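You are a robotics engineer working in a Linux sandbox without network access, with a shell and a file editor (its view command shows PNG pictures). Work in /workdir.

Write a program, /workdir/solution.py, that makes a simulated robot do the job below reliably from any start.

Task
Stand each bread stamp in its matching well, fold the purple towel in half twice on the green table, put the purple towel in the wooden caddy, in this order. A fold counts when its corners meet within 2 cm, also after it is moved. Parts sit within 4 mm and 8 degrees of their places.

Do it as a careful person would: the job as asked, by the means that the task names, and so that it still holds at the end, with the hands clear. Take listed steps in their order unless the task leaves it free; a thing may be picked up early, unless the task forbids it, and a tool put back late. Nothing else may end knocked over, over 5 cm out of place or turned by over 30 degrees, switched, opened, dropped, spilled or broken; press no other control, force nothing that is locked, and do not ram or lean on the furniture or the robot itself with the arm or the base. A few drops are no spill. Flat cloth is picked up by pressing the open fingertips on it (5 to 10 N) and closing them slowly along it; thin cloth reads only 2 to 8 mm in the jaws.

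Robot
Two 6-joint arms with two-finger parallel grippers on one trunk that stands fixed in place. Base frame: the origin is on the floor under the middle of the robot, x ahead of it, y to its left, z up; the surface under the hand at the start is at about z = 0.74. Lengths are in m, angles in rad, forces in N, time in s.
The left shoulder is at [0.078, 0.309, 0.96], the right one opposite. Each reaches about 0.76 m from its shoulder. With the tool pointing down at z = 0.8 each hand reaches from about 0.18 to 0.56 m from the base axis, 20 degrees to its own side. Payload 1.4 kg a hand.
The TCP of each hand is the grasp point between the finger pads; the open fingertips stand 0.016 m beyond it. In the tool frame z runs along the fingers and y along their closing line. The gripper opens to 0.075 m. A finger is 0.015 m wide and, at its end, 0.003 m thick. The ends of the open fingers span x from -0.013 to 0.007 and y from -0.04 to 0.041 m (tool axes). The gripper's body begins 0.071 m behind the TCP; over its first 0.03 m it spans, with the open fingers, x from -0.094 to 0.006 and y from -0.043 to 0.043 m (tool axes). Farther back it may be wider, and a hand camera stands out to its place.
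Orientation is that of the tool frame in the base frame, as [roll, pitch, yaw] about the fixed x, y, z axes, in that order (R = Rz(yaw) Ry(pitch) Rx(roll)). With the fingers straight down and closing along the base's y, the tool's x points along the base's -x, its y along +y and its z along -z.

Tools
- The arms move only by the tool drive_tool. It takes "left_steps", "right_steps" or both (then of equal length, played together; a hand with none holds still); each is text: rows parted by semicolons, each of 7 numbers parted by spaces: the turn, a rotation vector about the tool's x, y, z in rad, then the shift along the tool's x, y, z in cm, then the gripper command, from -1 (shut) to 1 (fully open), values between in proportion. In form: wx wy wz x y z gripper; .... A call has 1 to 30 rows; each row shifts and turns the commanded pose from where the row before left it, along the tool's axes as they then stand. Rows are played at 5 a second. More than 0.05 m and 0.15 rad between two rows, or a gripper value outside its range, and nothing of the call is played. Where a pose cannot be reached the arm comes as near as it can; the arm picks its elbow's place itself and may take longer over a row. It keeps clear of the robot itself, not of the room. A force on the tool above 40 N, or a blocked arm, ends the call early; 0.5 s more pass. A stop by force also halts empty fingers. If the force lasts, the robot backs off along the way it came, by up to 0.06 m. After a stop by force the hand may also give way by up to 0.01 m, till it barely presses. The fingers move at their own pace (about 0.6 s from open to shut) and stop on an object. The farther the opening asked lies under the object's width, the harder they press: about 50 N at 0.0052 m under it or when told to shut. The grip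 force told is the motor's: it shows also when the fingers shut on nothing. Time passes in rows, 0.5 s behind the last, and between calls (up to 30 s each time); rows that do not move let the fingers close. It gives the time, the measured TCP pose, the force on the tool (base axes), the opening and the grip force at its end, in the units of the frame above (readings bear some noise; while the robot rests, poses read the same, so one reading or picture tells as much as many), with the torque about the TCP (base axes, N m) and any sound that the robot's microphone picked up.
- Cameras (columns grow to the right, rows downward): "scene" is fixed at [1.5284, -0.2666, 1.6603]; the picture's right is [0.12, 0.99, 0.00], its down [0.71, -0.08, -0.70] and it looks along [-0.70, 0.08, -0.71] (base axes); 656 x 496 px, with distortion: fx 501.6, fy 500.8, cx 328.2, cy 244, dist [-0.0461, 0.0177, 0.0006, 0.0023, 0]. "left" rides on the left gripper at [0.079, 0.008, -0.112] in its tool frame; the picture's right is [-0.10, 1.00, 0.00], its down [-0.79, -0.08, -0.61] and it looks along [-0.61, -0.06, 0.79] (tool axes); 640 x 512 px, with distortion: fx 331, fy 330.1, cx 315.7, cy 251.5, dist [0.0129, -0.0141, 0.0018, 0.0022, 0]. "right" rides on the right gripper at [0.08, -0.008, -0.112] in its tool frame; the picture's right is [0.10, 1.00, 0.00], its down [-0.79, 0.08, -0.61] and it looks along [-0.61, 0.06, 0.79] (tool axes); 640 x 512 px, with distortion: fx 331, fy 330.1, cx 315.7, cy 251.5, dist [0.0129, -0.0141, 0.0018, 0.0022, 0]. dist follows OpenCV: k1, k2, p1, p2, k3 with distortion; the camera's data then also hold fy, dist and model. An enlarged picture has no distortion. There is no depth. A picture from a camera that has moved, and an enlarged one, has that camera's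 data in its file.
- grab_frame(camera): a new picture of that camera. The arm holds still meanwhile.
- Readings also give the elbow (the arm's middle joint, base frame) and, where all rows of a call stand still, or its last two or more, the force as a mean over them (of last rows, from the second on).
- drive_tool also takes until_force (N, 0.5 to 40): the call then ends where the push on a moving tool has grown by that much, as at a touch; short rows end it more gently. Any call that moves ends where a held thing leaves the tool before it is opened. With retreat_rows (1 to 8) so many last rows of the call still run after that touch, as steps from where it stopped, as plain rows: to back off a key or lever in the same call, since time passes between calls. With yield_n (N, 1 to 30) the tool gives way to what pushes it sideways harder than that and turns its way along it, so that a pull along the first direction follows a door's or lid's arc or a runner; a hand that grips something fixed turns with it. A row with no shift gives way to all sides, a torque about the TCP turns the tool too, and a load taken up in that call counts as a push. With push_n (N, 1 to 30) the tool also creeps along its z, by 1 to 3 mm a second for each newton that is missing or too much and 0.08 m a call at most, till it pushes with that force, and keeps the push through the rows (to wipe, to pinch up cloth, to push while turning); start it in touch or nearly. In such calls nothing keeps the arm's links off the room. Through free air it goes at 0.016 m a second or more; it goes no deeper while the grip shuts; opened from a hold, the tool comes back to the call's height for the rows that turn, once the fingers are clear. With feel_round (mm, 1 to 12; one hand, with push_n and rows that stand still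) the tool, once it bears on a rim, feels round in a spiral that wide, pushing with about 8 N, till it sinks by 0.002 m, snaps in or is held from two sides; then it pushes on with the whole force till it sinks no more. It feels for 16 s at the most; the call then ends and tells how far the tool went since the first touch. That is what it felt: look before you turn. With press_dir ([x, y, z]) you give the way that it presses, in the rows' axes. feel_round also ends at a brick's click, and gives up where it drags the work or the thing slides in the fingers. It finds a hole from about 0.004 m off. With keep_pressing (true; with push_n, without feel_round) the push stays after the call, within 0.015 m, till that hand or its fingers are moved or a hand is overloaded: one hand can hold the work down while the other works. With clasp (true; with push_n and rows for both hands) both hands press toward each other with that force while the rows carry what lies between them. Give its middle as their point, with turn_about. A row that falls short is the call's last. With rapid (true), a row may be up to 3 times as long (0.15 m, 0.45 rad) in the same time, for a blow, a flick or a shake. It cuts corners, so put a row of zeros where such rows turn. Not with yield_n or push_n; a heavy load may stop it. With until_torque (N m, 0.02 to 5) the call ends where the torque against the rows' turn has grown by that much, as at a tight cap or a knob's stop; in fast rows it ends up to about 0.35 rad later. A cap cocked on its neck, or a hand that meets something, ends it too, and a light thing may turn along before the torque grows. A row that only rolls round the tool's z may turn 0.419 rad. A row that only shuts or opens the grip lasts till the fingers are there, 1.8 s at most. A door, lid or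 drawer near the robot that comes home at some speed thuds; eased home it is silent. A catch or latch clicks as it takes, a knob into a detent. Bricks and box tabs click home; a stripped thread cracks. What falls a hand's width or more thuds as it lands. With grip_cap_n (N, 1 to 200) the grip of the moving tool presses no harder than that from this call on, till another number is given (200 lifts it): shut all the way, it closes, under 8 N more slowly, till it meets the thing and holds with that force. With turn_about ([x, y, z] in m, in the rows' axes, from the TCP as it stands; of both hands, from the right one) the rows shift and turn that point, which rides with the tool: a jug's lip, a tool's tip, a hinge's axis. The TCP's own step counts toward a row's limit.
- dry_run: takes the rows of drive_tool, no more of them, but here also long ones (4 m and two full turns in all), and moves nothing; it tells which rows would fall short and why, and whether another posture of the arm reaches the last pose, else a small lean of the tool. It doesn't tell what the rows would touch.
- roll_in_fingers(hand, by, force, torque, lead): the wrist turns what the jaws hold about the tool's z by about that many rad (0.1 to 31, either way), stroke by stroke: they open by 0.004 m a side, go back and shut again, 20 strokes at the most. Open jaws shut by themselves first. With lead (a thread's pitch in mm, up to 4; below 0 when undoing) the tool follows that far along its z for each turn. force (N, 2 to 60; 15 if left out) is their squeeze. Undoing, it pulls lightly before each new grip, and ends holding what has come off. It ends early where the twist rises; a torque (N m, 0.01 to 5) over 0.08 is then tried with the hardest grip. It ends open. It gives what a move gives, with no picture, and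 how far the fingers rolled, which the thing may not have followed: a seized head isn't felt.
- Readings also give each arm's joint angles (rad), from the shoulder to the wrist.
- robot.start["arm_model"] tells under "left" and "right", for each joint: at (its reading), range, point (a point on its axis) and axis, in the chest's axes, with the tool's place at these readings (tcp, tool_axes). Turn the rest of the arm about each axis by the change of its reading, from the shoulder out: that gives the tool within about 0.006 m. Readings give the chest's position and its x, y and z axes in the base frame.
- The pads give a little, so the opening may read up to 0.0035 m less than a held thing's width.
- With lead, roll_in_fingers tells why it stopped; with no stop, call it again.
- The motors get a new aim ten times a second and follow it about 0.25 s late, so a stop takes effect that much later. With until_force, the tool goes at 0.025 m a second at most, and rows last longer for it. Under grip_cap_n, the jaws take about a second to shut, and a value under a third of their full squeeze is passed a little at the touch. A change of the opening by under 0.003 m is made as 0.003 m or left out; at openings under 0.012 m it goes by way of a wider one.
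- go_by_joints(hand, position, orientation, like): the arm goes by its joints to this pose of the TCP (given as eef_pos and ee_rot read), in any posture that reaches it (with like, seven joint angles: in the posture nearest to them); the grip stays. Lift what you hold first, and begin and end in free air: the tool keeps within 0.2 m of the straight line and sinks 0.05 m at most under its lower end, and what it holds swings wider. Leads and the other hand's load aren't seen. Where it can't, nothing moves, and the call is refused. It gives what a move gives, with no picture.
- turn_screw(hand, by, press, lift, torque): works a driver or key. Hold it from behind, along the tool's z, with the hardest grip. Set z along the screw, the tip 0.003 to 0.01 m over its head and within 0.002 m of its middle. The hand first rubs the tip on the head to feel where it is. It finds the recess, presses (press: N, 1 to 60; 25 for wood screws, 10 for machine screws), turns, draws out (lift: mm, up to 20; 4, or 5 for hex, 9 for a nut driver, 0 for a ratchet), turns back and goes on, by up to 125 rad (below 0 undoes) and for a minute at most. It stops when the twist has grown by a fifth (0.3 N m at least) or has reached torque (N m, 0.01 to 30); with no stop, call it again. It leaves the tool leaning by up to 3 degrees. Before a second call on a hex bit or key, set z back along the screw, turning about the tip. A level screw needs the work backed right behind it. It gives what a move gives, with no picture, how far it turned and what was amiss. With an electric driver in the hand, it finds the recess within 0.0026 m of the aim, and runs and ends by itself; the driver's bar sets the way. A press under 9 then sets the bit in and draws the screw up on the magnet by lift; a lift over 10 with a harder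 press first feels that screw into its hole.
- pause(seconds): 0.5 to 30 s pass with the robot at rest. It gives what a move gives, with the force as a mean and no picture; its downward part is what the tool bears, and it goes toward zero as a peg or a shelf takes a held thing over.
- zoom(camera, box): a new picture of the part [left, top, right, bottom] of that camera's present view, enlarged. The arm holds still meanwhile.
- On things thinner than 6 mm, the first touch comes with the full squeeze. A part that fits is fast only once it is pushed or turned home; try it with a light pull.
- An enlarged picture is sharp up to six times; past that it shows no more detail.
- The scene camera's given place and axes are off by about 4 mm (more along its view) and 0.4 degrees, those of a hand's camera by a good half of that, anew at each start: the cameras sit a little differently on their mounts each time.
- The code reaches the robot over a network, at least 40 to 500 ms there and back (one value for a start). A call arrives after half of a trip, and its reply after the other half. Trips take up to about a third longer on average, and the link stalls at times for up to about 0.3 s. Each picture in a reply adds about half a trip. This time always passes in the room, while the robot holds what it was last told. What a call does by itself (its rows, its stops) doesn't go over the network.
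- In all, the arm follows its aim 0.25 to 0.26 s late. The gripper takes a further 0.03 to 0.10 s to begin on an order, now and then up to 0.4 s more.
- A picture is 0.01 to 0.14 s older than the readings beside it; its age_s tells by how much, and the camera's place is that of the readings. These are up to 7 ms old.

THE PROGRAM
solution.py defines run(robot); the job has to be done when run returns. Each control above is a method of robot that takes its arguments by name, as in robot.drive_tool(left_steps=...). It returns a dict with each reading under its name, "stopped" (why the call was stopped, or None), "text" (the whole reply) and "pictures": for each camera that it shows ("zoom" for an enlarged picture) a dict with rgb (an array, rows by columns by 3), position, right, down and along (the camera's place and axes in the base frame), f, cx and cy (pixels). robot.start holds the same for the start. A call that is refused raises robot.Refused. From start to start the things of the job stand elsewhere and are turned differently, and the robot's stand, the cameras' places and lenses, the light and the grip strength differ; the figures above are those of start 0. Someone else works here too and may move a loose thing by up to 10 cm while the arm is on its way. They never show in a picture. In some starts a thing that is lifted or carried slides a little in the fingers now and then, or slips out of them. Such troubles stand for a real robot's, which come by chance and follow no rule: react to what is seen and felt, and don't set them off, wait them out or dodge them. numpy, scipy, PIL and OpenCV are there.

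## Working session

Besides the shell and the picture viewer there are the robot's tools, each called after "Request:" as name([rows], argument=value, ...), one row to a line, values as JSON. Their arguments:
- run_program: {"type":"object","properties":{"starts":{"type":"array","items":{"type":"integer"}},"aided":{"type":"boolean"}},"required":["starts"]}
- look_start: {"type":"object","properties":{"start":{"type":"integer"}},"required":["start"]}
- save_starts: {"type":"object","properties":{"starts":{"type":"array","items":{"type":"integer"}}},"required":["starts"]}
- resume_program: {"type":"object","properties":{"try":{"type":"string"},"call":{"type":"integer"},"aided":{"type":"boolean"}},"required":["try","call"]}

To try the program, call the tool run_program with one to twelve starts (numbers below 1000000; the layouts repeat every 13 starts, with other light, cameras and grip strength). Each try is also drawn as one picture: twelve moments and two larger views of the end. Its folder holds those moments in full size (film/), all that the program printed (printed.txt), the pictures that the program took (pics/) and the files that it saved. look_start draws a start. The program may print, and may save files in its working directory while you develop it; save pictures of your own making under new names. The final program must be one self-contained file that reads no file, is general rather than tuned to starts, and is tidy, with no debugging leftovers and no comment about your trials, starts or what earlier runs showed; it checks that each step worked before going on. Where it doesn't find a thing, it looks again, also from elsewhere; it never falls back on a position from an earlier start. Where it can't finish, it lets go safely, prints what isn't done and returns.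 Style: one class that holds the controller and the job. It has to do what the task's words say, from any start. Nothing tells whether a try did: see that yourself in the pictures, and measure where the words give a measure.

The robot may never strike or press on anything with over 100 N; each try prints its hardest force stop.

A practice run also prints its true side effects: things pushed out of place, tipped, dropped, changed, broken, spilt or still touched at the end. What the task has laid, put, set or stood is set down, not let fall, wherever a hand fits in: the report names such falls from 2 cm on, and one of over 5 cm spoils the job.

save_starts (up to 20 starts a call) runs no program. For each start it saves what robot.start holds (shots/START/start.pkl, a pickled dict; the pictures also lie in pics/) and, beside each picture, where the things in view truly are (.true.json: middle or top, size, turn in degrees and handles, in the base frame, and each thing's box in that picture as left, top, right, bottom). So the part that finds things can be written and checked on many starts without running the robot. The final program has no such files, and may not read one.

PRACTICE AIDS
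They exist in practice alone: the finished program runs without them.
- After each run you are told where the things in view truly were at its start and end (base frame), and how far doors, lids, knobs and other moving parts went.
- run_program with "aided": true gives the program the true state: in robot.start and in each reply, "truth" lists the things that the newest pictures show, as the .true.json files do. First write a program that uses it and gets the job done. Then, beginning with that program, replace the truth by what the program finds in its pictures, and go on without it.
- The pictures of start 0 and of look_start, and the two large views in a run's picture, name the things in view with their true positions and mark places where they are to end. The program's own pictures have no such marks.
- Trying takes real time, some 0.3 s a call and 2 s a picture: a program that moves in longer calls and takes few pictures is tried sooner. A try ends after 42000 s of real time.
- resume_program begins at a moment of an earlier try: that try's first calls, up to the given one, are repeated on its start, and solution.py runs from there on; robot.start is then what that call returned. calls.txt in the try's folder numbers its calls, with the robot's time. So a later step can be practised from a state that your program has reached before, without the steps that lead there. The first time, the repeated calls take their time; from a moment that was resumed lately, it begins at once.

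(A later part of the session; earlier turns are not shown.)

```bash
cd /workdir; cat src/a_head.py
```

```text
"""Stands five bread stamps in their wells, folds a towel twice and lays it in the caddy.

Things are found by fitting their known shapes to the pictures. The caddy also serves as the
target against which the scene camera and the joints of both arms are calibrated.
Lengths are in m and angles in rad, in the base frame unless a comment says otherwise.
"""
import re
from collections import namedtuple
from contextlib import suppress
from itertools import product
from types import SimpleNamespace as Record

import cv2
import numpy as np
from scipy.optimize import least_squares
from scipy.spatial.transform import Rotation
from scipy.stats import theilslopes

X, Y, Z = np.eye(3)
TABLE_Z, TABLE_LENGTH = 0.74, 1.2

LEFT, RIGHT = "left", "right"
SIDE = {LEFT: 1, RIGHT: -1}
JOINT_RANGE = np.array([[-2.58, 3.01], [-1.53, 2.05], [0.04, 3.05], [-1.53, 1.53], [0.04, 3.1], [-2.05, 2.05]])
JOINT_STIFFNESS = np.array([80, 80, 80, 10, 10, 10])  # N m per rad
UPPER_ARM, FOREARM = 0.264, np.array([0.245, 0, 0.06])
WRIST_TO_TCP = np.array([0.044, 0, 0.1663])
FINGERTIP = np.array([-0.003, 0, 0.016])
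FULL_OPENING = 0.075
CHEST_CLEAR = 0.188  # the least x of a wrist in front of the chest
HAND = np.zeros(3), np.eye(3)  # the tool's pose in its own frame
FINGER_SECTIONS = ((0.016, -0.007, 0.003), (0.008, -0.012, 0.005), (0, -0.018, 0.007), (-0.01, -0.027, 0.01), (-0.02, -0.036, 0.013),
                   (-0.03, -0.047, 0.017), (-0.04, -0.06, 0.022), (-0.052, -0.094, 0.026), (-0.068, -0.094, 0.027))  # z, least x, thickness
FINGER_ENDS = np.array([[0.003, 0.04, 0.016], [0.003, -0.04, 0.016]])  # as a hand's camera sees them, in tool axes

# The five stamps and their wells go by their colours, from the largest to the smallest.
RED, YELLOW, WHITE, GREEN, BLUE, WOOD, TABLE, BOARD, GREY, PURPLE, SHADED_WOOD, SHADED_TABLE = range(12)
STAMP_NAMES = ("largest", "large", "medium", "small", "smallest")
HEAD_RADIUS = np.array([0.027, 0.0235, 0.02, 0.017, 0.014])
WELLS = np.array([[x, 0.101, 0.008] for x in (-0.1034, -0.0388, 0.0188, 0.0704, 0.1165)])
COMPARTMENT = 0.138, 0.096  # half the length and the breadth of the towel's place in the caddy
TOWEL_WIDTH, TOWEL_LENGTH, STRIP_LENGTH = 0.317, 0.46, 0.465
HOVER = 0.06  # how far from a stamp the open hand stops to look at it
OVERHANG = 0.0175  # how far a hem may jut past the table's edge and still stay level
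HEM_INSET = {LEFT: 0.043, RIGHT: 0.055}  # how far from its hems the hands take the open towel
JAW_CANT = {LEFT: -0.005, RIGHT: -0.02}  # how the jaws' line is sloped so that, under a push, both fingertips bear alike
MIDDLE_STRIPE = -0.005  # where the towel's middle stripe runs, across from its middle line
PINCHED_STRIPES = np.array([-0.084, -0.035, 0.025, 0.072])  # where the others run, from fingers that have lifted one even ridge

# Each colour as a chain of regressions on g = log(green), r = log(red) - g and b = log(blue) - g:
# mean and spread of g; mean, slope on g and spread of r; mean, slopes on g and r, spread of b.
COLOURS = np.float32([
    [3.48, 0.45, 1.30, -0.25, 0.15, -0.37, 0.08, -0.09, 0.12],
    [4.52, 0.45, 0.42, -0.28, 0.07, -1.43, -0.38, -1.64, 0.19],
    [4.89, 0.33, 0.11, -0.16, 0.05, -0.18, 0.00, -1.04, 0.05],
    [4.24, 0.45, -0.67, -0.19, 0.19, -0.85, 0.05, 0.16, 0.12],
    [3.81, 0.45, -0.37, -0.12, 0.17, 0.34, -0.07, -0.52, 0.08],
    [4.71, 0.40, 0.38, -0.33, 0.07, -0.67, -0.10, -1.12, 0.17],
    [5.05, 0.35, -0.25, 0.20, 0.08, -0.21, 0.15, 0.00, 0.07],
    [5.12, 0.22, 0.15, -0.22, 0.04, -0.37, 0.10, -1.57, 0.05],
    [3.65, 0.42, 0.06, 0.01, 0.07, -0.13, 0.05, -0.06, 0.09],
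    [4.55, 0.45, 0.44, -0.35, 0.11, 0.40, -0.10, 0.59, 0.08],
    [3.60, 0.35, 0.36, 0.35, 0.16, -0.68, -0.08, 0.00, 0.10],
    [3.60, 0.40, -0.21, -0.16, 0.07, -0.30, 0.00, 0.00, 0.05]])


# A stage of a move: the TCP's pose, the jaws' opening, a downward push in N and the least number of
# rows to take for it. What is None stays as it was.
Step = namedtuple("Step", "position axes opening push rows", defaults=[None] * 5)


# What an arm's readings miss: offsets of its joints, a shift of its base, and a turn and a shift of its camera.
JOINTS, BASE, CAMERA_TURN, CAMERA_SHIFT = slice(0, 6), slice(6, 9), slice(9, 12), slice(12, 15)
ERROR_SPREAD = np.r_[0.004, 0.004, 0.004, 0.06, 0.04, 0.05, np.repeat([0.05, 0.003], 3), 0.002, 0.002, 0.003]


class Trouble(Exception):
    """A step did not go as planned."""


# ---------------------------------------------------------------- geometry and kinematics

def turn(vector):
    return cv2.Rodrigues(np.asarray(vector, float))[0]


def turn_between(start, end):
    """The rotation vector, in the axes of start, that leads to end."""
    return Rotation.from_matrix(start.T @ end).as_rotvec()


def unit(vector):
    return vector / np.linalg.norm(vector, axis=-1, keepdims=True)


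def heading(vector):
    return np.arctan2(vector[1], vector[0])


def level(angle):
    return np.array([np.cos(angle), np.sin(angle), 0])


def angle_between(start, end):
    """The turn about z that leads from one direction to another."""
    return heading(turn(-heading(start) * Z) @ end)


def flat(point):
    return np.array([point[0], point[1], TABLE_Z])


def tool_axes(azimuth, tilt, roll=0.0):
    """Fingers down, then tilted to point toward the azimuth, then rolled about themselves."""
    return turn(azimuth * Z) @ turn(-tilt * Y) @ np.diag([-1.0, 1, -1]) @ turn(roll * Z)


def edge_axes(inward, lean, tilt):
    """Jaws closing across an edge; the fingers tilt along it and then lean to point inward."""
    along = np.cross(inward, Z)
    return turn(lean * along) @ tool_axes(heading(along), tilt)


def fingertips(position, axes):
    return position + axes @ FINGERTIP


def tips_at(point, axes, *rest, **named):
    """The step that brings the middle of the fingertips to a point."""
    return Step(point - axes @ FINGERTIP, axes, *rest, **named)


def between(start, end, part):
    position, opening, push = (old + part * (new - old) for old, new in
                               ((start.position, end.position), (start.opening, end.opening), (start.push, end.push)))
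    return Step(position, start.axes @ turn(part * turn_between(start.axes, end.axes)), opening, push)


def shoulder(hand):
    return np.array([0.06, 0.3 * SIDE[hand], 0.96])


def pose_of(hand, q):
    """The position and axes of the TCP at these joint angles."""
    side = SIDE[hand]
    axes = turn(-side * q[0] * Z)
    position = shoulder(hand) + axes @ (0.02 * X)
    for angle, link in ((q[1], UPPER_ARM * Z), (q[2] - np.pi / 2, FOREARM), (q[3], 0.074 * X)):
        axes = axes @ turn(angle * Y)
        position = position + axes @ link
    axes = axes @ turn(side * (q[4] - np.pi / 2) * Z) @ turn(-side * q[5] * X) @ turn(np.pi / 2 * Y)
    return position + axes @ WRIST_TO_TCP, axes


def joints_of(hand, position, axes, offsets=0):
    """The joint angles for one pose or many, and the room they leave to their limits (below 0: out of reach)."""
    x, y, z = np.moveaxis(position - axes @ WRIST_TO_TCP - shoulder(hand), -1, 0)
    (_, jaw_x, tool_x), (_, jaw_y, tool_y), (_, jaw_z, tool_z) = np.moveaxis(axes, (-2, -1), (0, 1))
    azimuth = np.arctan2(y, x)
    tool, jaw = (tool_x + 1j * tool_y) / np.exp(1j * azimuth), (jaw_x + 1j * jaw_y) / np.exp(1j * azimuth)
    lean = np.arcsin(np.clip(tool.imag, -1, 1))
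    pitch = (np.arctan2(-tool_z, tool.real) + np.pi / 2) % (2 * np.pi) - np.pi / 2
    pitched = (jaw.real + 1j * jaw_z) * np.exp(1j * pitch)
    roll = np.arctan2(pitched.imag, jaw.imag * np.cos(lean) - pitched.real * np.sin(lean))
    out, up = np.hypot(x, y) - 0.02 - 0.074 * np.cos(pitch), z + 0.074 * np.sin(pitch)
    span, fore = np.hypot(out, up), np.linalg.norm(FOREARM)
    bend = np.arccos(np.clip((span ** 2 - UPPER_ARM ** 2 - fore ** 2) / (2 * UPPER_ARM * fore), -1, 1))
    lift = np.arctan2(out, up) - np.arctan2(fore * np.sin(bend), UPPER_ARM + fore * np.cos(bend))
    elbow, side = bend + np.arctan2(FOREARM[2], FOREARM[0]), SIDE[hand]
    q = np.stack([-side * azimuth, lift, elbow, pitch - lift - elbow + np.pi / 2, np.pi / 2 + side * lean, -side * roll], -1) - offsets
    return q, np.minimum(10 * (UPPER_ARM + fore - span), np.minimum(q - JOINT_RANGE[:, 0], JOINT_RANGE[:, 1] - q).min(-1))


# ---------------------------------------------------------------- shapes
# A body has axes R and an origin t. It consists of cones (x, y, r0, z0, r1, z1, colour) around
# its z and of boxes (two corners, colour). Colour -1 marks a surface of no definite colour.

def lathe(x, y, profile, colours):
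    return [(x, y, *profile[i], *profile[i + 1], colour) for i, colour in enumerate(colours)]


def caddy_body(axes, origin):
    cones = []
    for kind, ((x, y, floor), r) in enumerate(zip(WELLS, HEAD_RADIUS)):
        ring = [(r + 0.0043, floor), (r + 0.0043, 0.0246), (r + 0.003, 0.0247), (r + 0.0005, floor)]
        cones += lathe(x, y, ring, [kind] * 3)
    x, y, wall, floor, top = 0.1448, 0.14, 0.0065, 0.008, 0.0288
    walls = [(-x, at, x, at + wall) for at in (-y, 0.062, y - wall)] + [(at, -y, at + wall, y) for at in (-x, x - wall)]
    boxes = [(-x, -y, 0, x, y, floor, SHADED_WOOD)]
    boxes += [(x0, y0, top - 1e-5, x1, y1, top, WOOD) for x0, y0, x1, y1 in walls]
    boxes += [(x0, y0, floor, x1, y1, top - 1e-5, SHADED_WOOD) for x0, y0, x1, y1 in walls]
    return Record(R=axes, t=origin, cones=np.array(cones), boxes=np.array(boxes))


def board_body(axes, origin):
    return Record(R=axes, t=origin, cones=np.zeros((0, 7)), boxes=np.array([[-0.16, -0.04, 0, 0.16, 0.04, 0.01, BOARD]]))


def beyond_body(corner):
    """All that lies past the table's near and left edges."""
    boxes = [[-9, -9, 0, 0, 9, 1e-4, -1], [-9, TABLE_LENGTH, 0, 9, 9, 1e-4, -1]]
    return Record(R=np.eye(3), t=corner, cones=np.zeros((0, 7)), boxes=np.array(boxes))


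def stamp_profile(kind):
    """Radius and height along a stamp, from the ends of its pins to the end of its handle."""
    r = HEAD_RADIUS[kind]
    return np.array([(0, 0), (r - 0.002, 0.0001), (r - 0.002, 0.0099), (r, 0.01), (r, 0.0183), (r, 0.0256), (r, 0.0262),
                     (0.0086, 0.036), (0.0132, 0.0697), (0.0124, 0.0864), (0.0067, 0.092), (0, 0.0921)])


def stamp_body(kind, axes, origin):
    cones = lathe(0, 0, stamp_profile(kind), [-1, -1, -1, WOOD, kind] + [WOOD] * 6)
    return Record(R=axes, t=origin, cones=np.array(cones), boxes=np.zeros((0, 7)), kind=kind)


def placed(body, points):
    return points @ body.R.T + body.t


def covers(body, points):
    """Whether these points lie over the base of the caddy or over the board."""
    return (abs((points - body.t) @ body.R[:, :2]) < body.boxes[0, 3:5]).all(-1)


def carried(body, start, end):
    """A body as it lies after its holder has moved from one pose to another."""
    spin = end[1] @ start[1].T
    return Record(**{**vars(body), "R": spin @ body.R, "t": end[0] + spin @ (body.t - start[0])})


# ---------------------------------------------------------------- pictures

def make_view(picture):
    """An undistorted picture with its camera (K, R, t) and each pixel's chance of each colour."""
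    matrix = np.array([[picture["f"], 0, picture["cx"]], [0, picture.get("fy", picture["f"]), picture["cy"]], [0, 0, 1]])
    rgb = picture["rgb"]
    if picture.get("dist") is not None:
        rgb = cv2.undistort(rgb, matrix, np.array(picture["dist"], float))
    image = cv2.GaussianBlur(rgb.astype(np.float32), (0, 0), 0.7)
    axes = Rotation.from_matrix(np.stack([picture[name] for name in ("right", "down", "along")], 1)).as_matrix()
    return Record(image=image, chance=colour_chances(image), K=matrix, R=axes, t=np.array(picture["position"], float))


def colour_chances(image):
    """How well each pixel suits each colour, from 0 to 1, after balancing the picture on the table's green."""
    red, green, blue = cv2.split(np.log(image + 6))
    tones = np.array([green, red - green, blue - green])
    table = (tones[0] > 4.3) & (tones[1] < -0.1) & (abs(tones[2] + 0.2) < 0.25)
    if table.mean() > 0.03:
        tones -= 0.7 * (np.median(tones[:, table], axis=1) - COLOURS[TABLE, [0, 2, 5]])[:, None, None]
    chance = []
    for g0, g_spread, r0, r_on_g, r_spread, b0, b_on_g, b_on_r, b_spread in COLOURS:
        g, r, b = tones[0] - g0, tones[1] - r0, tones[2] - b0
        miss = (g / g_spread) ** 2 + ((r - r_on_g * g) / r_spread) ** 2 + ((b - b_on_g * g - b_on_r * r) / b_spread) ** 2
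        chance.append((1 + miss / 8) ** -4.5 / (g_spread * r_spread * b_spread) ** 0.7)
    chance = np.array(chance) / sum(chance) * np.clip((image.max(2) - 8) / 20, 0, 1)
    chance[TABLE] += chance[SHADED_TABLE]
    chance[WOOD] += chance[SHADED_WOOD] + 0.3 * (chance[WHITE] + chance[BOARD] + chance[YELLOW])
    chance[SHADED_WOOD] = np.maximum(chance[WOOD], 0.6 * np.clip((70 - image.max(2)) / 30, 0, 1) * (tones[1] > 0.1))
    return chance


def project(view, points):
    seen = (points - view.t) @ view.R @ view.K.T
    return seen[..., :2] / np.maximum(seen[..., 2:], 1e-3)


def rays(view, pixels):
    return np.concatenate([pixels, np.ones_like(pixels[..., :1])], -1) @ np.linalg.inv(view.K).T @ view.R.T


def on_level(view, pixels, height):
    ray = rays(view, pixels)
    return view.t + ray * (height - view.t[2]) / np.minimum(ray[..., 2:], -1e-6)


def chance_at(view, colour, pixels):
    """The chance of a colour at these pixels; 0 outside the picture."""
    height, width = view.image.shape[:2]
    x, y = np.moveaxis(np.rint(pixels).astype(int), -1, 0)
    return view.chance[colour, y.clip(0, height - 1), x.clip(0, width - 1)] * ((x >= 0) & (x < width) & (y >= 0) & (y < height))


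def cast(view, pixels, bodies):
    """Depth, colour and body index (-1: the table) of what these pixels should show."""
    ray = rays(view, pixels)
    depth = (TABLE_Z - view.t[2]) / np.minimum(ray[:, 2], -1e-6)
    colour, owner = np.full(len(ray), TABLE), np.full(len(ray), -1)
    for index, body in enumerate(bodies):
        eye, way = (view.t - body.t) @ body.R, ray @ body.R + 1e-12
        wx, wy, wz = way.T[:, :, None]
        x, y, r0, z0, r1, z1, colours = body.cones.T
        slope = (r1 - r0) / (z1 - z0)
        dx, dy, radius = eye[0] - x, eye[1] - y, r0 + slope * (eye[2] - z0)
        a, b = wx ** 2 + wy ** 2 - (slope * wz) ** 2, dx * wx + dy * wy - radius * slope * wz
        root = b * b - a * (dx ** 2 + dy ** 2 - radius ** 2)
        hits = (np.array([-1, 1])[:, None, None] * np.sqrt(abs(root)) - b) / a
        part = (eye[2] + hits * wz - z0) / (z1 - z0)
        hits = np.where((root > 0) & (part >= 0) & (part <= 1) & (hits > 0), hits, np.inf).min(0)
        low, high = (body.boxes[:, :3] - eye) / way[:, None], (body.boxes[:, 3:6] - eye) / way[:, None]
        enter, leave = np.minimum(low, high).max(2), np.maximum(low, high).min(2)
        hits = np.hstack([hits, np.where((enter < leave) & (enter > 0), enter, np.inf)])
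        nearer = hits.min(1) < depth
        depth[nearer], owner[nearer] = hits.min(1)[nearer], index
        colour[nearer] = np.r_[colours, body.boxes[:, 6]][hits.argmin(1)[nearer]]
    return depth, colour, owner


def outline(view, body):
    """Points on a body's rims, level edges and silhouette, and their tangents, in its own frame."""
    eye = (view.t - body.t) @ body.R
    gap = 4 * max(np.linalg.norm(eye), 0.15) / view.K[0, 0]
    points, tangents, lines = [], [], []
    for x, y, r0, z0, r1, z1, _ in body.cones:
        middle = np.array([x, y, 0])
        for radius, z in [(r0, z0), (r1, z1)] if z1 < z0 else [(r0, z0)]:
            angles = np.linspace(0, 2 * np.pi, int(2 * np.pi * radius / gap), endpoint=False)
            around = np.c_[np.cos(angles), np.sin(angles), 0 * angles]
            points.append(middle + radius * around + z * Z)
            tangents.append(np.cross(Z, around))
        grazing = (r0 + (r1 - r0) * (eye[2] - z0) / (z1 - z0)) / np.hypot(eye[0] - x, eye[1] - y)
        if abs(grazing) < 1 and abs(z1 - z0) > 0.002:
            for angle in heading(eye - middle) + np.array([1, -1]) * np.arccos(grazing):
                lines.append((middle + r0 * level(angle) + z0 * Z, middle + r1 * level(angle) + z1 * Z))
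    for x0, y0, z0, x1, y1, z1, _ in body.boxes:
        for z in (z0, z1) if z1 - z0 > 0.001 else ():
            corners = np.array([[x0, y0, z], [x1, y0, z], [x1, y1, z], [x0, y1, z]])
            lines += zip(corners, np.roll(corners, 1, 0))
    for start, end in lines:
        count = max(1, int(np.linalg.norm(end - start) / gap))
        points.append(start + (np.arange(count)[:, None] + 0.5) / count * (end - start))
        tangents.append(np.tile(unit(end - start), (count, 1)))
    return np.vstack(points), np.vstack(tangents)


def expected_edges(view, body, others, shading=False):
    """The outline points that should show as a change of colour, or also those with a change of shade only."""
    points, tangents = outline(view, body)
    pixels = project(view, placed(body, points))
    normals = unit((project(view, placed(body, points + 1e-4 * tangents)) - pixels) @ [[0, 1], [-1, 0]] + 1e-12)
    distance = (placed(body, points) - view.t) @ view.R[:, 2]
    keep = (pixels > 4).all(1) & (pixels < np.array(view.image.shape[1::-1]) - 5).all(1) & (distance > 0.02)
    points, pixels, normals, distance = points[keep], pixels[keep], normals[keep], distance[keep]
    probes = np.vstack([pixels + step * normals for step in (-2, -0.15, 0.15, 2)])
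    depth, colour, owner = (found.reshape(4, -1) for found in cast(view, probes, [body, *others]))
    unhidden = depth[1:3].min(0) > distance - 0.002 - 0.004 * (depth[1:3].max(0) > distance + 0.004)
    keep = (colour[1] != colour[2]) & (colour[0] == colour[1]) & (colour[2] == colour[3]) & (colour.min(0) >= 0)
    keep &= unhidden & (owner[1:3] == 0).any(0) & (shading | ~np.isin(colour, (WOOD, SHADED_WOOD)).all(0))
    return Record(view=view, points=points[keep], pixels=pixels[keep], normals=normals[keep],
                  before=colour[1][keep], after=colour[2][keep])


def match_edges(edges, reach):
    """Where, within reach pixels along its normal, each expected edge is seen, and how surely."""
    view, steps = edges.view, np.arange(-reach - 3, reach + 3.01, 0.5)
    line = (edges.pixels[:, None] + steps[:, None] * edges.normals[:, None]).astype(np.float32)
    before, after = chance_at(view, edges.before[:, None], line), chance_at(view, edges.after[:, None], line)
    fit = np.sqrt(np.maximum(before[:, :-12], before[:, 2:-10]) * np.maximum(after[:, 12:], after[:, 10:-2]))
    shade = np.sqrt(cv2.remap(view.image, line, None, cv2.INTER_LINEAR, borderMode=cv2.BORDER_REPLICATE) + 4)
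    change = shade[:, 7:-5] - shade[:, 5:-7]
    change = np.linalg.norm(change - 0.6 * change.mean(2, keepdims=True), axis=2)
    steps, rows, around = steps[6:-6], np.arange(len(line)), np.array([[-1], [0], [1]])
    best = (fit * np.sqrt(change) * (1 - 0.3 * (steps / reach) ** 2)).argmax(1).clip(1, len(steps) - 2)
    for _ in range(2):
        best = (best + change[rows, best + around].argmax(0) - 1).clip(1, len(steps) - 2)
    low, peak, high = change[rows, best + around]
    offset = steps[best] + 0.5 * np.clip(0.5 * (low - high) / np.minimum(low - 2 * peak + high, -1e-6), -0.5, 0.5)
    edges.found = edges.pixels + offset[:, None] * edges.normals
    edges.weight = np.clip((fit[rows, best] - 0.15) / 0.4, 0, 1)
    return edges


def best_shift(view, body, reach, others=()):
    """The shift of the whole outline that suits the colours best, and its score from 0 to 1."""
    edges = expected_edges(view, body, others)
    if not len(edges.points):
        return np.zeros(2), 0.0
    some = slice(None, None, len(edges.points) // 200 + 1)
    steps = np.arange(-reach, reach + 1, 2)
    shifts = np.array(list(product(steps, steps)))[:, None]
    pixels, across = edges.pixels[some] + shifts, 3 * edges.normals[some]
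    score = np.sqrt(chance_at(view, edges.before[some], pixels - across) * chance_at(view, edges.after[some], pixels + across)).mean(1)
    return shifts[score.argmax(), 0], score.max()


def align(views, body, put, start, spread, reaches, others=()):
    """Fits the values with which put() places a body or a camera so that the body's edges lie as seen."""
    values = start = np.array(start, float)
    for reach in reaches:
        put(values)
        edges = [expected_edges(view, body, others, reach < 4) for view in views]
        edges = [match_edges(one, reach) for one in edges if len(one.points) > 3]
        if not edges:
            return Record(values=values, count=0, share=0.0, certainty=np.zeros((len(start), len(start))))
        weight, scale = np.concatenate([one.weight for one in edges]), max(0.5, reach / 4)

        def misses(trial):
            put(trial)
            return np.concatenate([((project(e.view, placed(body, e.points)) - e.found) * e.normals).sum(1) for e in edges])

        def residuals(trial):
            miss = misses(trial)
            return np.r_[weight * np.sign(miss) * scale * np.sqrt(np.log1p((miss / scale) ** 2)), (trial - start) / spread]

        solution = least_squares(residuals, values, x_scale=0.01, max_nfev=15)
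        values = solution.x
    good = (weight > 0.5) & (abs(misses(values)) < 1.2)
    return Record(values=values, count=good.sum(), share=good.mean(), certainty=solution.jac.T @ solution.jac)


def align_camera(view, body, reach, spread=(0.1, 0.02), others=()):
    """Moves a view's camera to where it sees the body as the picture does."""
    axes, origin = view.R, view.t

    def put(values):
        view.R, view.t = axes @ turn(values[:3]), origin + values[3:]

    shift = best_shift(view, body, reach, others)[0] / view.K[0, 0]
    return align([view], body, put, [shift[1], -shift[0], 0, 0, 0, 0], np.repeat(spread, 3), (14, 8, 4, 3, 2), others)


def align_flat(views, body, reaches=(14, 8, 4, 3, 2), others=()):
    """Slides and turns a body on the table to where the views show it."""
    axes, origin = body.R, body.t

    def put(values):
        body.R, body.t = turn(values[2] * Z) @ axes, origin + [values[0], values[1], 0]

    return align(views, body, put, np.zeros(3), np.array([0.05, 0.05, 0.3]), reaches, others)


def find_rectangle(view, colours, half, height, others=()):
    """Turn and place of the rectangle of these colours and half size that is best ringed by the table."""
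    grid = np.stack(np.meshgrid(np.arange(0.1, 1.1, 0.01), np.arange(-0.8, 0.9, 0.01), [height], indexing="ij"), -1)[:, :, 0]
    pixels = project(view, grid)
    hidden = cast(view, pixels.reshape(-1, 2), others)[2].reshape(grid.shape[:2]) >= 0
    inside = sum(chance_at(view, one, pixels) for one in colours).clip(0, 1) * ~hidden
    outside = np.maximum(chance_at(view, TABLE, pixels), hidden)
    cells = np.stack(np.meshgrid(*[np.arange(-26, 27) * 0.01] * 2, indexing="ij"), -1)
    best = []
    for angle in np.radians(np.arange(-90, 90, 4)):
        beyond = (abs(cells @ turn(angle * Z)[:2, :2]) - half).max(-1)
        masks = np.float32([beyond < 0, (beyond > 0.01) & (beyond < 0.03)])
        score = sum(cv2.filter2D(seen, -1, mask / mask.sum(), borderType=cv2.BORDER_CONSTANT) for seen, mask in zip((inside, outside), masks))
        best.append((score.max(), angle, score.argmax()))
    _, angle, index = max(best)
    return turn(angle * Z), np.append(grid.reshape(-1, 3)[index, :2], TABLE_Z)


def fingertip_pixels(views):
    """Where a hand's pictures show the ends of its dark open fingers, or None."""
    light, seen = np.sqrt(np.max([view.image.max(2) for view in views], 0)), []
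    for column, row in project(Record(K=views[0].K, R=views[0].mount[0], t=views[0].mount[1]), FINGER_ENDS).astype(int) - 20:
        patch = light[row:row + 40, column:column + 40]
        dark, bright = np.percentile(patch, [10, 55])
        finger = np.clip(2 * (bright - patch) / (bright - dark + 1e-6) - 0.5, 0, 1)
        finger *= cv2.dilate(np.uint8(largest_patch(finger > 0.5)), np.ones((3, 3)))
        area = finger.sum(1).cumsum()
        if area[0] > 0 or area[-1] < 100 or bright - dark < 2:
            return None
        seen.append([column + np.interp(40, area, (finger @ np.arange(40)).cumsum()) / 40, row + np.interp(40, area, np.arange(40))])
    return np.array(seen)


def largest_patch(mask):
    count, labels, stats, _ = cv2.connectedComponentsWithStats(mask.astype(np.uint8))
    return labels == 1 + stats[1:, cv2.CC_STAT_AREA].argmax() if count > 1 else mask


def table_grid(middle, half, cell, height=0.002):
    """Points in rows along y and columns along x around a point of the table."""
    xs, ys = (at + cell * np.arange(-round(reach / cell), round(reach / cell) + 1) for at, reach in zip(middle, half))
    return np.stack(np.meshgrid(xs, ys, [TABLE_Z + height], indexing="ij"), -1)[:, :, 0]


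def from_above(view, grid):
    """The chances of the towel's ground, of its stripes and of the table at the points of a grid."""
    pixels = project(view, grid).astype(np.float32)
    layers = view.chance[PURPLE], view.chance[WHITE] + view.chance[BOARD], view.chance[TABLE]
    return np.stack([cv2.remap(layer.astype(np.float32), pixels, None, cv2.INTER_LINEAR) for layer in layers], -1)


def commonest(lengths):
    """The mean of the largest group of lengths that agree within millimetres."""
    alike = abs(lengths[:, None] - lengths) < 0.005
    return lengths[alike[alike.sum(1).argmax()]].mean()


def near_right_corner(view, point):
    """The corner of the table that is nearest to the robot and on its right."""
    grid = table_grid(point, (0.4, 0.9), 0.002, 0)
    seen = from_above(view, grid)
    top = largest_patch(cv2.morphologyEx(np.uint8(seen[..., 0] + seen[..., 2] > 0.5), cv2.MORPH_CLOSE, np.ones((9, 1))))
    bare = top & (cv2.dilate(seen[..., 0], np.ones((7, 7))) < 0.5)  # the towel may hang over either edge
    near, right = top.argmax(0), top.argmax(1)
    near, right = near[bare[near, range(len(near))]], right[bare[range(len(right)), right]]
    if not len(near) or not len(right):
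        raise Trouble("the table's edges are not seen")
    return flat([commonest(grid[near, 0, 0]), commonest(grid[0, right, 1])])


def edge_beside(view, point, inward):
    """Moves a point that is nearly on the table's edge onto it, if a hand's camera above the table shows enough of the edge."""
    along, depth = np.arange(-0.25, 0.25, 0.002), np.arange(-0.035, 0.035, 0.0005)
    seen = from_above(view, flat(point) + along[:, None, None] * np.cross(inward, Z) + depth[:, None] * inward)
    top = seen[..., 2] > 0.5
    clear = top[:, -10:].all(1) & ~top[:, :10].any(1) & (seen[..., 0] < 0.5).all(1)
    return flat(point) + inward * (theilslopes(depth[-top[clear].sum(1)], along[clear])[1] if clear.sum() > 40 else 0)


def towel_points(view, middle, height=0.002, half=(0.35, 0.4), rim=True):
    """The points of a 1 mm grid around a place at which the view shows the towel, with its light rim or only as far as it is purple."""
    grid = table_grid(middle, half, 0.001, height)
    seen, disc = from_above(view, grid), cv2.getStructuringElement(cv2.MORPH_ELLIPSE, (29, 29))
    purple = cv2.morphologyEx(np.uint8(seen[..., 0] > 0.5), cv2.MORPH_OPEN, np.ones((3, 3))) * (grid[..., 0] > 0.2)
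    near = cv2.dilate(purple, disc)
    cloth = near * (seen[..., 0] + seen[..., 1] > 0.5) if rim else cv2.erode(near, disc)
    cloth = cv2.morphologyEx(cv2.morphologyEx(cloth, cv2.MORPH_CLOSE, np.ones((5, 5))), cv2.MORPH_OPEN, np.ones((3, 3)))
    return grid[largest_patch(cloth > 0)]


def corner_of(points, way):
    """The corner of a patch of points that lies farthest along a diagonal way."""
    if not len(points):
        raise Trouble("a corner is not seen where it should be")
    reach = points @ unit(way)
    return flat(points[reach > reach.max() - 0.003].mean(0) + 0.003 * unit(way))


def border_of(points, through, way, half=0.015):
    """Where a patch of points ends along a way, going by a band around the line through a point."""
    along, beside = (points - through) @ way, (points - through) @ np.cross(Z, way)
    lanes = [along[abs(beside - at) < 0.001] for at in np.arange(-half, half, 0.002)]
    ends = [lane.max() for lane in lanes if len(lane)]
    if len(ends) < len(lanes) / 2:
        raise Trouble("an edge is not seen where it should be")
    return flat(through + np.median(ends) * way)


def rectangle_of(points, way):
    """The rectangle around a patch of points, along its main axes; its length is taken along the one that is nearest to a way."""
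    main = heading(np.linalg.eigh(np.cov(points[:, :2].T))[1][:, 1])
    along = max((level(main + side * np.pi / 2) for side in range(4)), key=lambda side: side @ way)
    axes = np.array([along, np.cross(along, Z)])
    low, high = np.percentile(points @ axes.T, [1, 99], axis=0)
    length, breadth = (high - low) / 0.98
    return Record(middle=flat((low + high) / 2 @ axes), along=along, across=axes[1], length=length, breadth=breadth)


def stripes_beside(view, point, across):
    """How far across from a point the towel's stripes run; in light or shade they are brighter and paler than its ground."""
    steps, band = np.arange(-0.13, 0.13, 0.0005), np.arange(-0.01, 0.01, 0.001)
    pixels = project(view, flat(point) + 0.001 * Z + band[:, None, None] * np.cross(Z, across) + steps[:, None] * across)
    tones = np.log(cv2.remap(view.image, np.float32(pixels), None, cv2.INTER_LINEAR) + 6) @ np.array([[0, 1, 0], [-0.5, 1, -0.5]]).T
    light = (cv2.morphologyEx(tones, cv2.MORPH_TOPHAT, np.ones((1, 41))) > [0.3, 0.15]).all(-1).mean(0) > 0.4
    runs = np.split(steps, np.flatnonzero(np.diff(light)) + 1)[int(not light[0])::2]
    return np.array([run.mean() for run in runs if len(run) > 6])
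```

```bash
cd /workdir; for s in 1020 1024 1027; do echo "=== $s"; grep -n "TAKE\|Looking\|held\|seen\|=====\|left " runs/183_start$s/log.txt | cut -c1-200 | head -60; cat runs/183_start$s/printed.txt | head -5; done
```

```text
=== 1020
1:===== calibrate 0 t 0.0 real 0
4:===== stand_stamps 21 t 36.2 real 98
12:TAKE #25 4 cost 0.01 0.066 az -2 tilt 19
14:  note #27 seen 0.9014 count 64 shift [ 0.      0.0042 -0.0018] way [ 0.0009 -0.0074  1.    ] novel 1.2056000232696533
15:  note #32 held 0.6529 first 0.6529 count 79
17:  note #34 held 0.6349 first 0.6349 count 80
22:  note #41 left 0.9286 count 78 values [ 0.      0.0004 -0.0008 -0.0075 -0.0098  0.    ] well [ 0.0005 -0.     -0.0008]
23:TAKE #41 1 cost 0.01 0.066 az 42 tilt 19
25:  note #43 seen 0.8411 count 90 shift [-0.0001  0.0056 -0.0012] way [-0.0005 -0.0103  0.9999] novel 1.523900032043457
26:  note #49 held 0.6667 first 0.6667 count 102
28:  note #51 held 0.7455 first 0.7455 count 82
33:  note #55 left 0.8692 count 93 values [-0.0011 -0.0002  0.0012  0.0009 -0.0073  0.    ] well [-0.0007 -0.0002  0.0012]
34:TAKE #55 0 cost 0.39 0.066 az 70 tilt 21
36:  note #57 seen 0.9701 count 130 shift [0.0002 0.0031 0.0004] way [-0.004   0.282   0.9594] novel 1.5437999963760376
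37:  note #63 held 0.7225 first 0.7225 count 138
39:  note #65 held 0.6776 first 0.6776 count 124
44:  note #69 left 0.9167 count 121 values [-0.0002  0.0002 -0.0017  0.0086 -0.0116  0.0009] well [ 0.0003  0.0006 -0.0017]
45:TAKE #69 2 cost 1.02 0.066 az 87 tilt -29
47:  note #71 seen 0.9704 count 131 shift [-0.0046  0.0052  0.0014] way [ 0.0581  0.9899 -0.1291] novel 1.299399971961975
48:  note #76 held 0.6771 first 0.6771 count 130
50:  note #79 held 0.3842 first 0.3842 count 23
55:  note #84 left 0.4846 count 63 values [ 0.0001  0.0019 -0.0003 -0.0083 -0.0039 -0.0017] well [ 0.0003  0.0015 -0.0003]
56:TAKE #84 3 cost 1.55 0.018 az -24 tilt 46
58:  note #86 seen 0.8958 count 43 shift [-0.0008 -0.0008  0.0004] way [ 0.8978 -0.4341 -0.0742] novel 1.1335999965667725
61:  note #95 left 0.8049 count 33 values [ 0.0045  0.0047 -0.0012  0.0122  0.0136 -0.0159] well [-0.1583  0.3309  0.0113]
62:TAKE #95 3 cost 0.88 0.066 az -44 tilt -32
64:  note #97 seen 0.8651 count 109 shift [ 0.0118 -0.0048  0.0021] way [ 0.6628 -0.7447 -0.0779] novel 1.4911999702453613
65:  note #103 held 0.5889 first 0.5889 count 106
66:PRINT Looking again: the small stamp sits badly in the hand.
67:  note #104 held 0.5771 first 0.5771 count 101
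69:  note #106 held 0.408 first 0.408 count 71
72:  note #110 left 0.7353 count 100 values [-0.001   0.0013 -0.0007  0.0016 -0.0193 -0.0001] well [-0.1013  0.2645 -0.0107]
80:TAKE #115 3 cost 0.01 0.066 az 9 tilt 19
82:  note #117 seen 0.9785 count 91 shift [-0.001   0.0067 -0.0008] way [ 0.0044 -0.0157  0.9999] novel 1.5708999633789062
83:  note #122 held 0.6934 first 0.6934 count 95
85:  note #124 held 0.619 first 0.619 count 52
90:  note #128 left 0.6724 count 39 values [-0.0013  0.0008  0.      0.0007 -0.0183 -0.0001] well [-0.0004  0.0008  0.    ]
98:===== fold_lengthwise 134 t 237.7 real 827
116:===== fold_across 155 t 277.6 real 1092
130:===== stow_towel 181 t 325.9 real 1345
167:===== stand_stamps 235 t 447.4 real 2112
Looking again: the small stamp sits badly in the hand.
Done.
=== 1024
1:===== calibrate 0 t 0.0 real 0
4:===== stand_stamps 21 t 36.9 real 98
12:TAKE #25 1 cost 0.01 0.066 az -40 tilt 19
14:  note #27 seen 0.8679 count 92 shift [ 0.0009  0.0017 -0.0013] way [ 0.0044 -0.0056  1.    ] novel 1.4515999555587769
15:  note #32 held 0.75 first 0.75 count 108
17:  note #34 held 0.7639 first 0.7639 count 110
22:  note #40 left 0.6549 count 74 values [-0.0009  0.0011  0.0031  0.0485  0.0182  0.001 ] well [-0.0018  0.0035  0.0032]
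23:TAKE #40 3 cost 0.32 0.066 az 13 tilt 43
25:  note #42 seen 0.8824 count 105 shift [ 0.0026 -0.      0.0007] way [-0.0014  0.0062  1.    ] novel 1.5462000370025635
26:  note #47 held 0.6316 first 0.6316 count 96
28:  note #49 held 0.4752 first 0.4752 count 67
33:  note #54 left 0.6937 count 77 values [-0.0014 -0.     -0.      0.0124 -0.0285  0.0007] well [ 0.0001  0.0006 -0.    ]
34:TAKE #54 0 cost 0.67 0.066 az 73 tilt 25
36:  note #56 seen 0.9276 count 141 shift [0.0029 0.0009 0.0017] way [-0.0082  0.3626  0.9319] novel 1.582900047302246
37:  note #61 held 0.7291 first 0.7291 count 148
39:  note #63 held 0.6482 first 0.6482 count 129
44:  note #68 left 0.8489 count 118 values [-0.0007  0.0006 -0.0015  0.0184 -0.0135 -0.    ] well [-0.      0.0015 -0.0015]
45:TAKE #68 2 cost 0.73 0.066 az 109 tilt -29
47:  note #70 seen 0.7872 count 111 shift [-0.0014  0.0044  0.0018] way [-0.296   0.9466 -0.1279] novel 1.1755000352859497
48:  note #76 held 0.7037 first 0.7037 count 133
49:PRINT Looking again: the medium stamp sits badly in the hand.
50:  note #77 held 0.672 first 0.672 count 127
52:  note #79 held 0.3665 first 0.3665 count 7
55:  note #83 left 0.6107 count 80 values [ 0.0007  0.0009  0.0006 -0.0083 -0.0048  0.0012] well [-0.0753  0.2654 -0.008 ]
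63:TAKE #88 2 cost 0.01 0.066 az 19 tilt 19
65:  note #90 seen 0.9901 count 100 shift [ 0.0018  0.0033 -0.0005] way [ 0.0022 -0.0016  1.    ] novel 1.305999994277954
66:  note #95 held 0.766 first 0.766 count 108
68:  note #97 held 0.6893 first 0.6893 count 71
73:  note #103 left 0.8409 count 74 values [-0.001   0.0003 -0.0001 -0.0179 -0.0067 -0.0004] well [-0.0007 -0.0006 -0.    ]
74:TAKE #103 4 cost 2.18 0.018 az 8 tilt 49
76:  note #105 seen 0.92 count 69 shift [-0.0004 -0.0002  0.0023] way [ 0.9915  0.1295 -0.01  ] novel 0.9975000023841858
79:  note #114 left 0.5714 count 40 values [-0.0006 -0.0013 -0.0003 -0.0245 -0.0239 -0.0409] well [-0.2663  0.2667  0.0069]
80:TAKE #114 4 cost 0.63 0.066 az -47 tilt -25
82:  note #116 seen 0.7458 count 88 shift [-0.0081  0.0005  0.0014] way [ 0.7248 -0.6884 -0.0257] novel 1.3167999982833862
83:  note #121 held 0.7195 first 0.7195 count 118
85:  note #123 held 0.3938 first 0.3938 count 48
88:  note #127 left 0.7373 count 87 values [-0.0004  0.0025 -0.0013 -0.01   -0.0211 -0.0001] well [-0.1731  0.2665 -0.0091]
89:TAKE #127 4 cost 0.15 0.066 az 71 tilt 30
91:  note #129 seen 0.7843 count 80 shift [ 0.0022 -0.0006  0.0007] way [-0.0041 -0.0012  1.    ] novel 1.4230999946594238
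92:  note #134 held 0.5556 first 0.5556 count 70
94:  note #136 held 0.5222 first 0.5222 count 47
99:  note #141 left 1.0 count 39 values [ 0.0015 -0.0004 -0.0018  0.0057  0.013  -0.0001] well [ 0.0009 -0.0001 -0.0018]
107:===== fold_lengthwise 147 t 251.0 real 919
139:===== fold_across 184 t 317.1 real 1437
154:===== stow_towel 211 t 363.8 real 1689
173:===== stand_stamps 242 t 432.8 real 2127
Looking again: the medium stamp sits badly in the hand.
Done.
=== 1027
1:===== calibrate 0 t 0.0 real 0
4:===== stand_stamps 21 t 40.7 real 141
12:TAKE #25 4 cost 0.01 0.066 az 45 tilt 19
14:  note #27 seen 0.8116 count 56 shift [ 0.0001  0.004  -0.0007] way [-0.0021 -0.0074  1.    ] novel 1.284000039100647
15:  note #32 held 0.6774 first 0.6774 count 63
17:  note #34 held 0.7252 first 0.7252 count 95
22:  note #41 left 0.9205 count 81 values [-0.0006 -0.0004 -0.0002  0.0019 -0.0015 -0.    ] well [-0.0005 -0.0003 -0.0002]
23:TAKE #41 3 cost 0.11 0.066 az 19 tilt 27
25:  note #43 seen 0.9608 count 98 shift [0.0029 0.0039 0.0006] way [-0.0046 -0.0039  1.    ] novel 1.5520000457763672
26:  note #48 held 0.7103 first 0.7103 count 103
28:  note #50 held 0.6372 first 0.6372 count 72
33:  note #57 left 0.9277 count 77 values [-0.0019 -0.0015  0.0004  0.0156 -0.0284 -0.    ] well [-0.0004 -0.0007  0.0004]
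34:TAKE #57 1 cost 0.01 0.066 az 75 tilt 19
36:  note #59 seen 0.0885 count 10 shift [0.0136 0.0058 0.0129] way [ 0.0002 -0.0009  1.    ] novel 0.5702000260353088
37:PRINT Looking again: the large stamp is not where it was.
45:TAKE #64 1 cost 0.01 0.066 az 14 tilt 19
47:  note #66 seen 0.8404 count 79 shift [-0.0003  0.0036  0.0007] way [ 0.0012 -0.006   1.    ] novel 1.4700000286102295
48:  note #71 held 0.6742 first 0.6742 count 89
50:  note #73 held 0.8504 first 0.8504 count 108
55:  note #78 left 0.86 count 86 values [-0.0013 -0.0001  0.0001 -0.0019 -0.005  -0.0001] well [-0.001  -0.0002  0.0001]
56:TAKE #78 0 cost 0.01 0.066 az -54 tilt 19
58:  note #80 seen 0.8304 count 93 shift [ 0.0016  0.0022 -0.0005] way [-0.0043 -0.0044  1.    ] novel 0.9078999757766724
59:  note #86 held 0.7708 first 0.7708 count 111
61:  note #88 held 0.6962 first 0.6962 count 110
65:  note #94 held 0.702 first 0.702 count 106
70:  note #100 left 0.7941 count 81 values [-0.0002  0.0003  0.0002 -0.0092  0.0057  0.0001] well [-0.0005 -0.0001  0.0002]
71:TAKE #100 2 cost 0.84 0.066 az 100 tilt -29
73:  note #103 seen 0.9149 count 129 shift [-0.0042  0.007   0.0028] way [-0.176   0.9763 -0.1261] novel 1.3203999996185303
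74:  note #109 held 0.6979 first 0.6979 count 134
76:  note #112 held 0.3927 first 0.3927 count 23
81:  note #119 left 0.5704 count 77 values [-0.0002  0.0022 -0.0002 -0.0125 -0.0017  0.0004] well [-0.0001  0.0016 -0.0002]
89:===== fold_lengthwise 125 t 234.4 real 858
105:===== fold_across 145 t 274.0 real 1099
120:===== stow_towel 172 t 323.5 real 1357
139:===== stand_stamps 203 t 398.2 real 1819
Looking again: the large stamp is not where it was.
Done.
```

```bash
cd /workdir; sed -n 107,175p runs/183_start1024/log.txt | cut -c1-220; cat dev/ends.py; cat src/e91.py; cat src/e66.py; cat src/h.sh
```

```text
===== fold_lengthwise 147 t 251.0 real 919
  note #148 lean 3.1416
  note #148 slide [ 0.1965  0.0293 -0.9801] jaws [-0.1474  0.9891  0.    ] shift [0.     0.0919 0.    ] angle 0
  note #148 routes 1 lack -0.006
  note #152 routes 1 lack -0.006
  note #154 lean 0.3
  note #156 across -0.0001 along -0.0077 stripes [-0.1058 -0.0537 -0.0027  0.048   0.098 ]
  note #157 across -0.0068 along 0.0005 stripes [-0.106  -0.0552 -0.0055  0.0438  0.0935]
  note #158 misses [[-0.0002  0.0031  0.    ]
 [-0.0021 -0.0018  0.    ]]
  note #159 misses [[-0.0007 -0.0012  0.    ]
 [ 0.0004 -0.0011  0.    ]]
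  note #159 touch [ 0.0058 -0.0004]
  note #160 cant [-0.2865 -1.1459] now [-0.3069 -1.0454]
  note #161 w [0.0019 0.0014] grip [51.5 52.2]
  note #163 up [-0.0855 -0.036  -0.003   0.0288  0.0785  0.127 ] w 0.0019 lean 0.3143 room 0.1318
  note #164 up [-0.1278 -0.0812 -0.0335  0.0003  0.0375  0.0788  0.126 ] w 0.0014 lean 0.0088 room 0.2599
  note #166 across -0.0199 along -0.0081 stripes [-0.094  -0.0457 -0.0155  0.0305  0.0818  0.1303]
  note #167 misses [[-0.0025 -0.0014  0.    ]]
  note #168 misses [[-0.0001 -0.0019  0.    ]]
  note #168 touch [-0.0006]
  note #169 cant [-0.9951] now [-1.6172]
  note #170 w [0.0024] grip [51.8]
  note #172 up [-0.1047 -0.0547 -0.008   0.0238  0.072   0.1213] w 0.0024 lean 0.0126 room 0.4248
  note #174 across -0.0036 along -0.0014 stripes [-0.121  -0.0722 -0.0242  0.01    0.0483  0.0968]
  note #175 misses [[-0.0015 -0.0034  0.    ]]
  note #176 misses [[-0.0009  0.      0.    ]]
  note #176 touch [0.0004]
  note #177 cant [-1.9283] now [-1.7102]
  note #178 w [0.0019] grip [51.5]
  note #180 up [-0.084  -0.034   0.0245  0.0725  0.1218] w 0.0019 lean 0.0069 room 0.3461
  note #181 w [0.0019 0.0019] grip [51.9 52.1]
===== fold_across 184 t 317.1 real 1437
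  note #187 rough [ 0.4173 -0.4586  0.74  ] side [ 0.3373 -0.4177  0.74  ] hem [ 0.409  -0.4476  0.74  ] edge [ 0.409  -0.5294  0.74  ]
  note #187 length 0.465 breadth 0.1555 angle 0.0108 short 0.0993 aside -0.0066
  note #187 slide [ 0.  0. -1.] jaws [1. 0. 0.] shift [ 0.0053 -0.0992  0.    ] angle 0.0108
  note #187 routes 1 lack -0.006
  note #190 lack 0.002
  note #191 lack -0.0003
  note #192 routes 1 lack -0.006
  note #196 rough [ 0.425  -0.5561  0.74  ] side [ 0.349  -0.5157  0.74  ] hem [ 0.4209 -0.5451  0.74  ] edge [ 0.4209 -0.5286  0.74  ]
  note #196 length 0.465 breadth 0.155 angle 0.0049 short 0.001 aside 0.0011
  note #200 rough [ 0.425  -0.5561  0.74  ] side [ 0.347  -0.5157  0.74  ] hem [ 0.4189 -0.5451  0.74  ] edge [ 0.4189 -0.5291  0.74  ]
  note #200 routes 1 lack -0.006
0.33000000000000007 #202 r t 346.6 [ 0.4117 -0.5133  0.7483] err [-1.2 -2.1  2.3] [-0.5  0.2  0.1] dq [-2. -7. -0.  5. 10. -3.] F [-3.2, 5.3, 1.9] w 0.072 0.1
  note #207 bite 0.0165 aside 0.0712 tail [ 0.3477 -0.0871  0.74  ] drawn -0.002 w 0.0026
  note #208 miss [ 0.     -0.0033  0.0192] w 0.0026
===== stow_towel 211 t 363.8 real 1689
  note #212 length 0.2374 breadth 0.1747 miss [-0.0365 -0.1402  0.    ] angle 1.7102
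  note #212 slide [ 0.  0. -1.] jaws [0.4646 0.8855 0.    ] shift [0.0365 0.1402 0.    ] angle 1.7702
  note #212 routes 1 lack -0.006
  note #216 routes 1 lack -0.006
  note #218 length 0.2398 breadth 0.1644 miss [-0.0138 -0.0152  0.    ] angle -0.0788
  note #221 rough [ 0.3356 -0.0849  0.74  ] side [ 0.3827 -0.1738  0.74  ] hem [ 0.349  -0.1213  0.74  ] edge [ 0.3184 -0.1213  0.74  ]
  note #221 length 0.2399 breadth 0.1644 angle -0.0781 short 0.0481 aside 0.0247
  note #221 slide [ 0.3894  0.     -0.9211] jaws [0. 1. 0.] shift [-0.0448  0.0159  0.    ] angle -0.0781
  note #221 routes 1 lack -0.006
  note #224 lack 0.0091
  note #225 lack 0.0001
  note #226 routes 1 lack -0.006
  note #230 rough [ 0.2926 -0.0605  0.74  ] side [ 0.3345 -0.1493  0.74  ] hem [ 0.2979 -0.095   0.74  ] edge [ 0.3188 -0.095   0.74  ]
  note #230 length 0.2358 breadth 0.1626 angle -0.0207 short -0.0034 aside 0.0002
  note #231 caddy_share 0.9699 moved [ 0.0001 -0.      0.    ] shift [0 0] score 0.8737999796867371
  note #231 routes 1 lack -0.006
0.27 #233 l t 409.0 [ 0.3343 -0.0889  0.7524] err [-1.6 -1.   6. ] [-0.4  0.8 -0. ] dq [ -0. -21.   1.  23. -13.   9.] F [-0.6, -2.4, 1.5] w 0.0717 0.1
  note #242 length 0.2367 breadth 0.1641 miss [-0.0009  0.0018 -0.    ] angle -0.0141 jut [-0.0176 -0.0105]
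===== stand_stamps 242 t 432.8 real 2127
  note #244 caddy_share 0.9641 moved [-0.0002 -0.0001  0.    ] shift [0 0] score 0.8841999769210815
  note #246 caddy 0.83 count 337 values [ 0.0063 -0.0019  0.0026 -0.0003 -0.0001  0.0015]
"""python dev/ends.py '<pasted corners>' : spread of four corners"""
import sys, numpy as np
for a in sys.argv[1:]:
    C = np.array(eval(a)); print(np.round(1000 * np.linalg.norm(C[:, None] - C[None], axis=2).max(), 1), (1000 * (C[:0:-1] - C[0])).round().astype(int).tolist())
def run(robot):
    fresh = robot.start['clock'] < 1; j = Dev(robot) if fresh else resumed(robot); P.update(push=7, mid=0.017, rows=6, wide=0.04, yaw=0.2, pics=0, cap=40, tilt=(-0.6, -1.1), fb=0, inset=0.055, fold=0, side=0, seq=0, up=0.02); next_trial(); fresh and j.calibrate(); fake_stamps(j); self = j
    towel = j.towel_within_reach(); spots = j.middle_spots(towel); axes = {}
    def axes_for(h):
        way = turn(P['yaw'] * Z) @ -towel.along
        return j.leaning(h, spots[h] + 0.03 * Z - 0.004 * towel.along, tool_axes(heading(way), 0), way).axes
    j.lead(j.swing({h: tips_at(spots[h] + 0.03 * Z, axes_for(h), P['wide']) for h in SIDE}))
    for hands in ([list(SIDE)], [[RIGHT], [LEFT]], [[LEFT], [RIGHT]])[P['seq']]:
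        for h in hands:
            spots[h] = j.see_middle(h, towel, spots[h]) + P['side'] * towel.across + (h == LEFT) * (HEM_INSET - P['inset']) * towel.along; axes[h] = axes_for(h) @ turn(-np.radians(P['tilt'][h == RIGHT]) * X)
        aims, misses = dict(spots), dict.fromkeys(hands, 0)
        def at(hand, height, *rest, **named): return tips_at(aims[hand] + height * Z, axes[hand], *rest, **named)
        def rep(tag):
            log('RES', tag, *[f"| {h[0]} {((j.tip(h) - spots[h]) @ np.array([towel.across, towel.along, Z]).T * 1000).round(1)} tilt {np.degrees(j.pose(h)[1][2, 1]):.1f} F {np.round(j.reading[h + '_force'])} w {j.width(h)}" for h in hands])
            if P['pics'] and tag == 'mid': [j.hand_view(h) for h in hands]
        for n in range(4):
            aims = {hand: aims[hand] - misses[hand] for hand in hands}
            self.lead({hand: [at(hand, 0.015, P['wide'], 0), at(hand, 0.006), at(hand, -0.001, P['wide'], 4, 2)] for hand in hands}); rep('touch')
            misses = {hand: flat(self.tip(hand)) - spots[hand] for hand in hands}
            tilts = {h: j.pose(h)[1][2, 1] - np.radians(P['tilt'][h == RIGHT]) for h in hands}
            if max(abs(misses[hand] @ axes[hand][:, 1]) for hand in hands) < 0.0025 and (not P['fb'] or max(map(abs, tilts.values())) < 0.005): break
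            if P['fb'] and n < 3: axes = {h: axes[h] @ turn(tilts[h] * X) for h in hands}
        aims = {h: flat(aims[h]) + (j.tip(h)[2] + 0.001 - TABLE_Z) * Z for h in hands}
        self.drive({hand: [Step(opening=max(0.017, self.width(hand)), push=P['push']), Step(rows=1)] for hand in hands}); rep('press')
        self.drive({hand: [at(hand, -0.001, P['mid'], rows=P['rows'])] for hand in hands}); rep('mid')
        self.drive({hand: [at(hand, -0.001, 0.0, P['push']), Step(rows=3)] for hand in hands}, grip_cap_n=P['cap']); rep('shut')
        j.drive({h: [at(h, P['up'] if len(hands) == 1 else 0.02, push=0, rows=2)] for h in hands})
    for h in SIDE: j.lifts_evenly(h, towel)
    if P['fold']:
        j.towel_within_reach = lambda: towel; j.take_middle = lambda t: (spots, axes); j.fold_lengthwise()
    log('real', round(time.time() - T0))
def _raw2(j, tag, p):
    if tag != 'RES B': return
    C = np.array(j.robot.truth['purple towel']['own_corners']) + j.off
    log(tag, '#%d' % j.robot.n, *((C - p) * 1000).round().astype(int), 'tip', ((j.tip(RIGHT) - p) * 1000).round())
Dev.raw = _raw2
def run(robot):
    j = Dev(robot); j.calibrate(); fake_stamps(j)
    for step in (j.fold_lengthwise, j.fold_across, j.stow_towel):
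        log('=====', step.__name__, j.robot.n, 'real', round(time.time() - T0)); step()
    log('real', time.time() - T0)
# compact cloth log of the last N runs
cd /workdir; date; for d in $(ls -dtr runs/* | tail -${1:-1}); do echo == $d; grep 'TOWEL seen\|PRINT\|TEXT\|cant\|up \[\|bite\|jut' $d/log.txt | sed 's/  */ /g; s/\[\[0.*\]\] 1-0/1-0/; s/ lean.*//; s/ note //;s/TOWEL seen//; s/ at \[.*up / /; s/ top .*//; s/aside.*drawn/drawn/; s/miss.*jut/jut/' | awk '{k=$0; sub(/^ *#[0-9]+/,"",k); if (k!=p && !(k ~ /max/ && m++ > 0 && n == 0)) print; if (k ~ /jut/) n = 1; p=k}' | cut -c1-110; grep -A30 Traceback $d/printed.txt | grep -v '\^\|~~' | cut -c1-160 | tail -3; done
```

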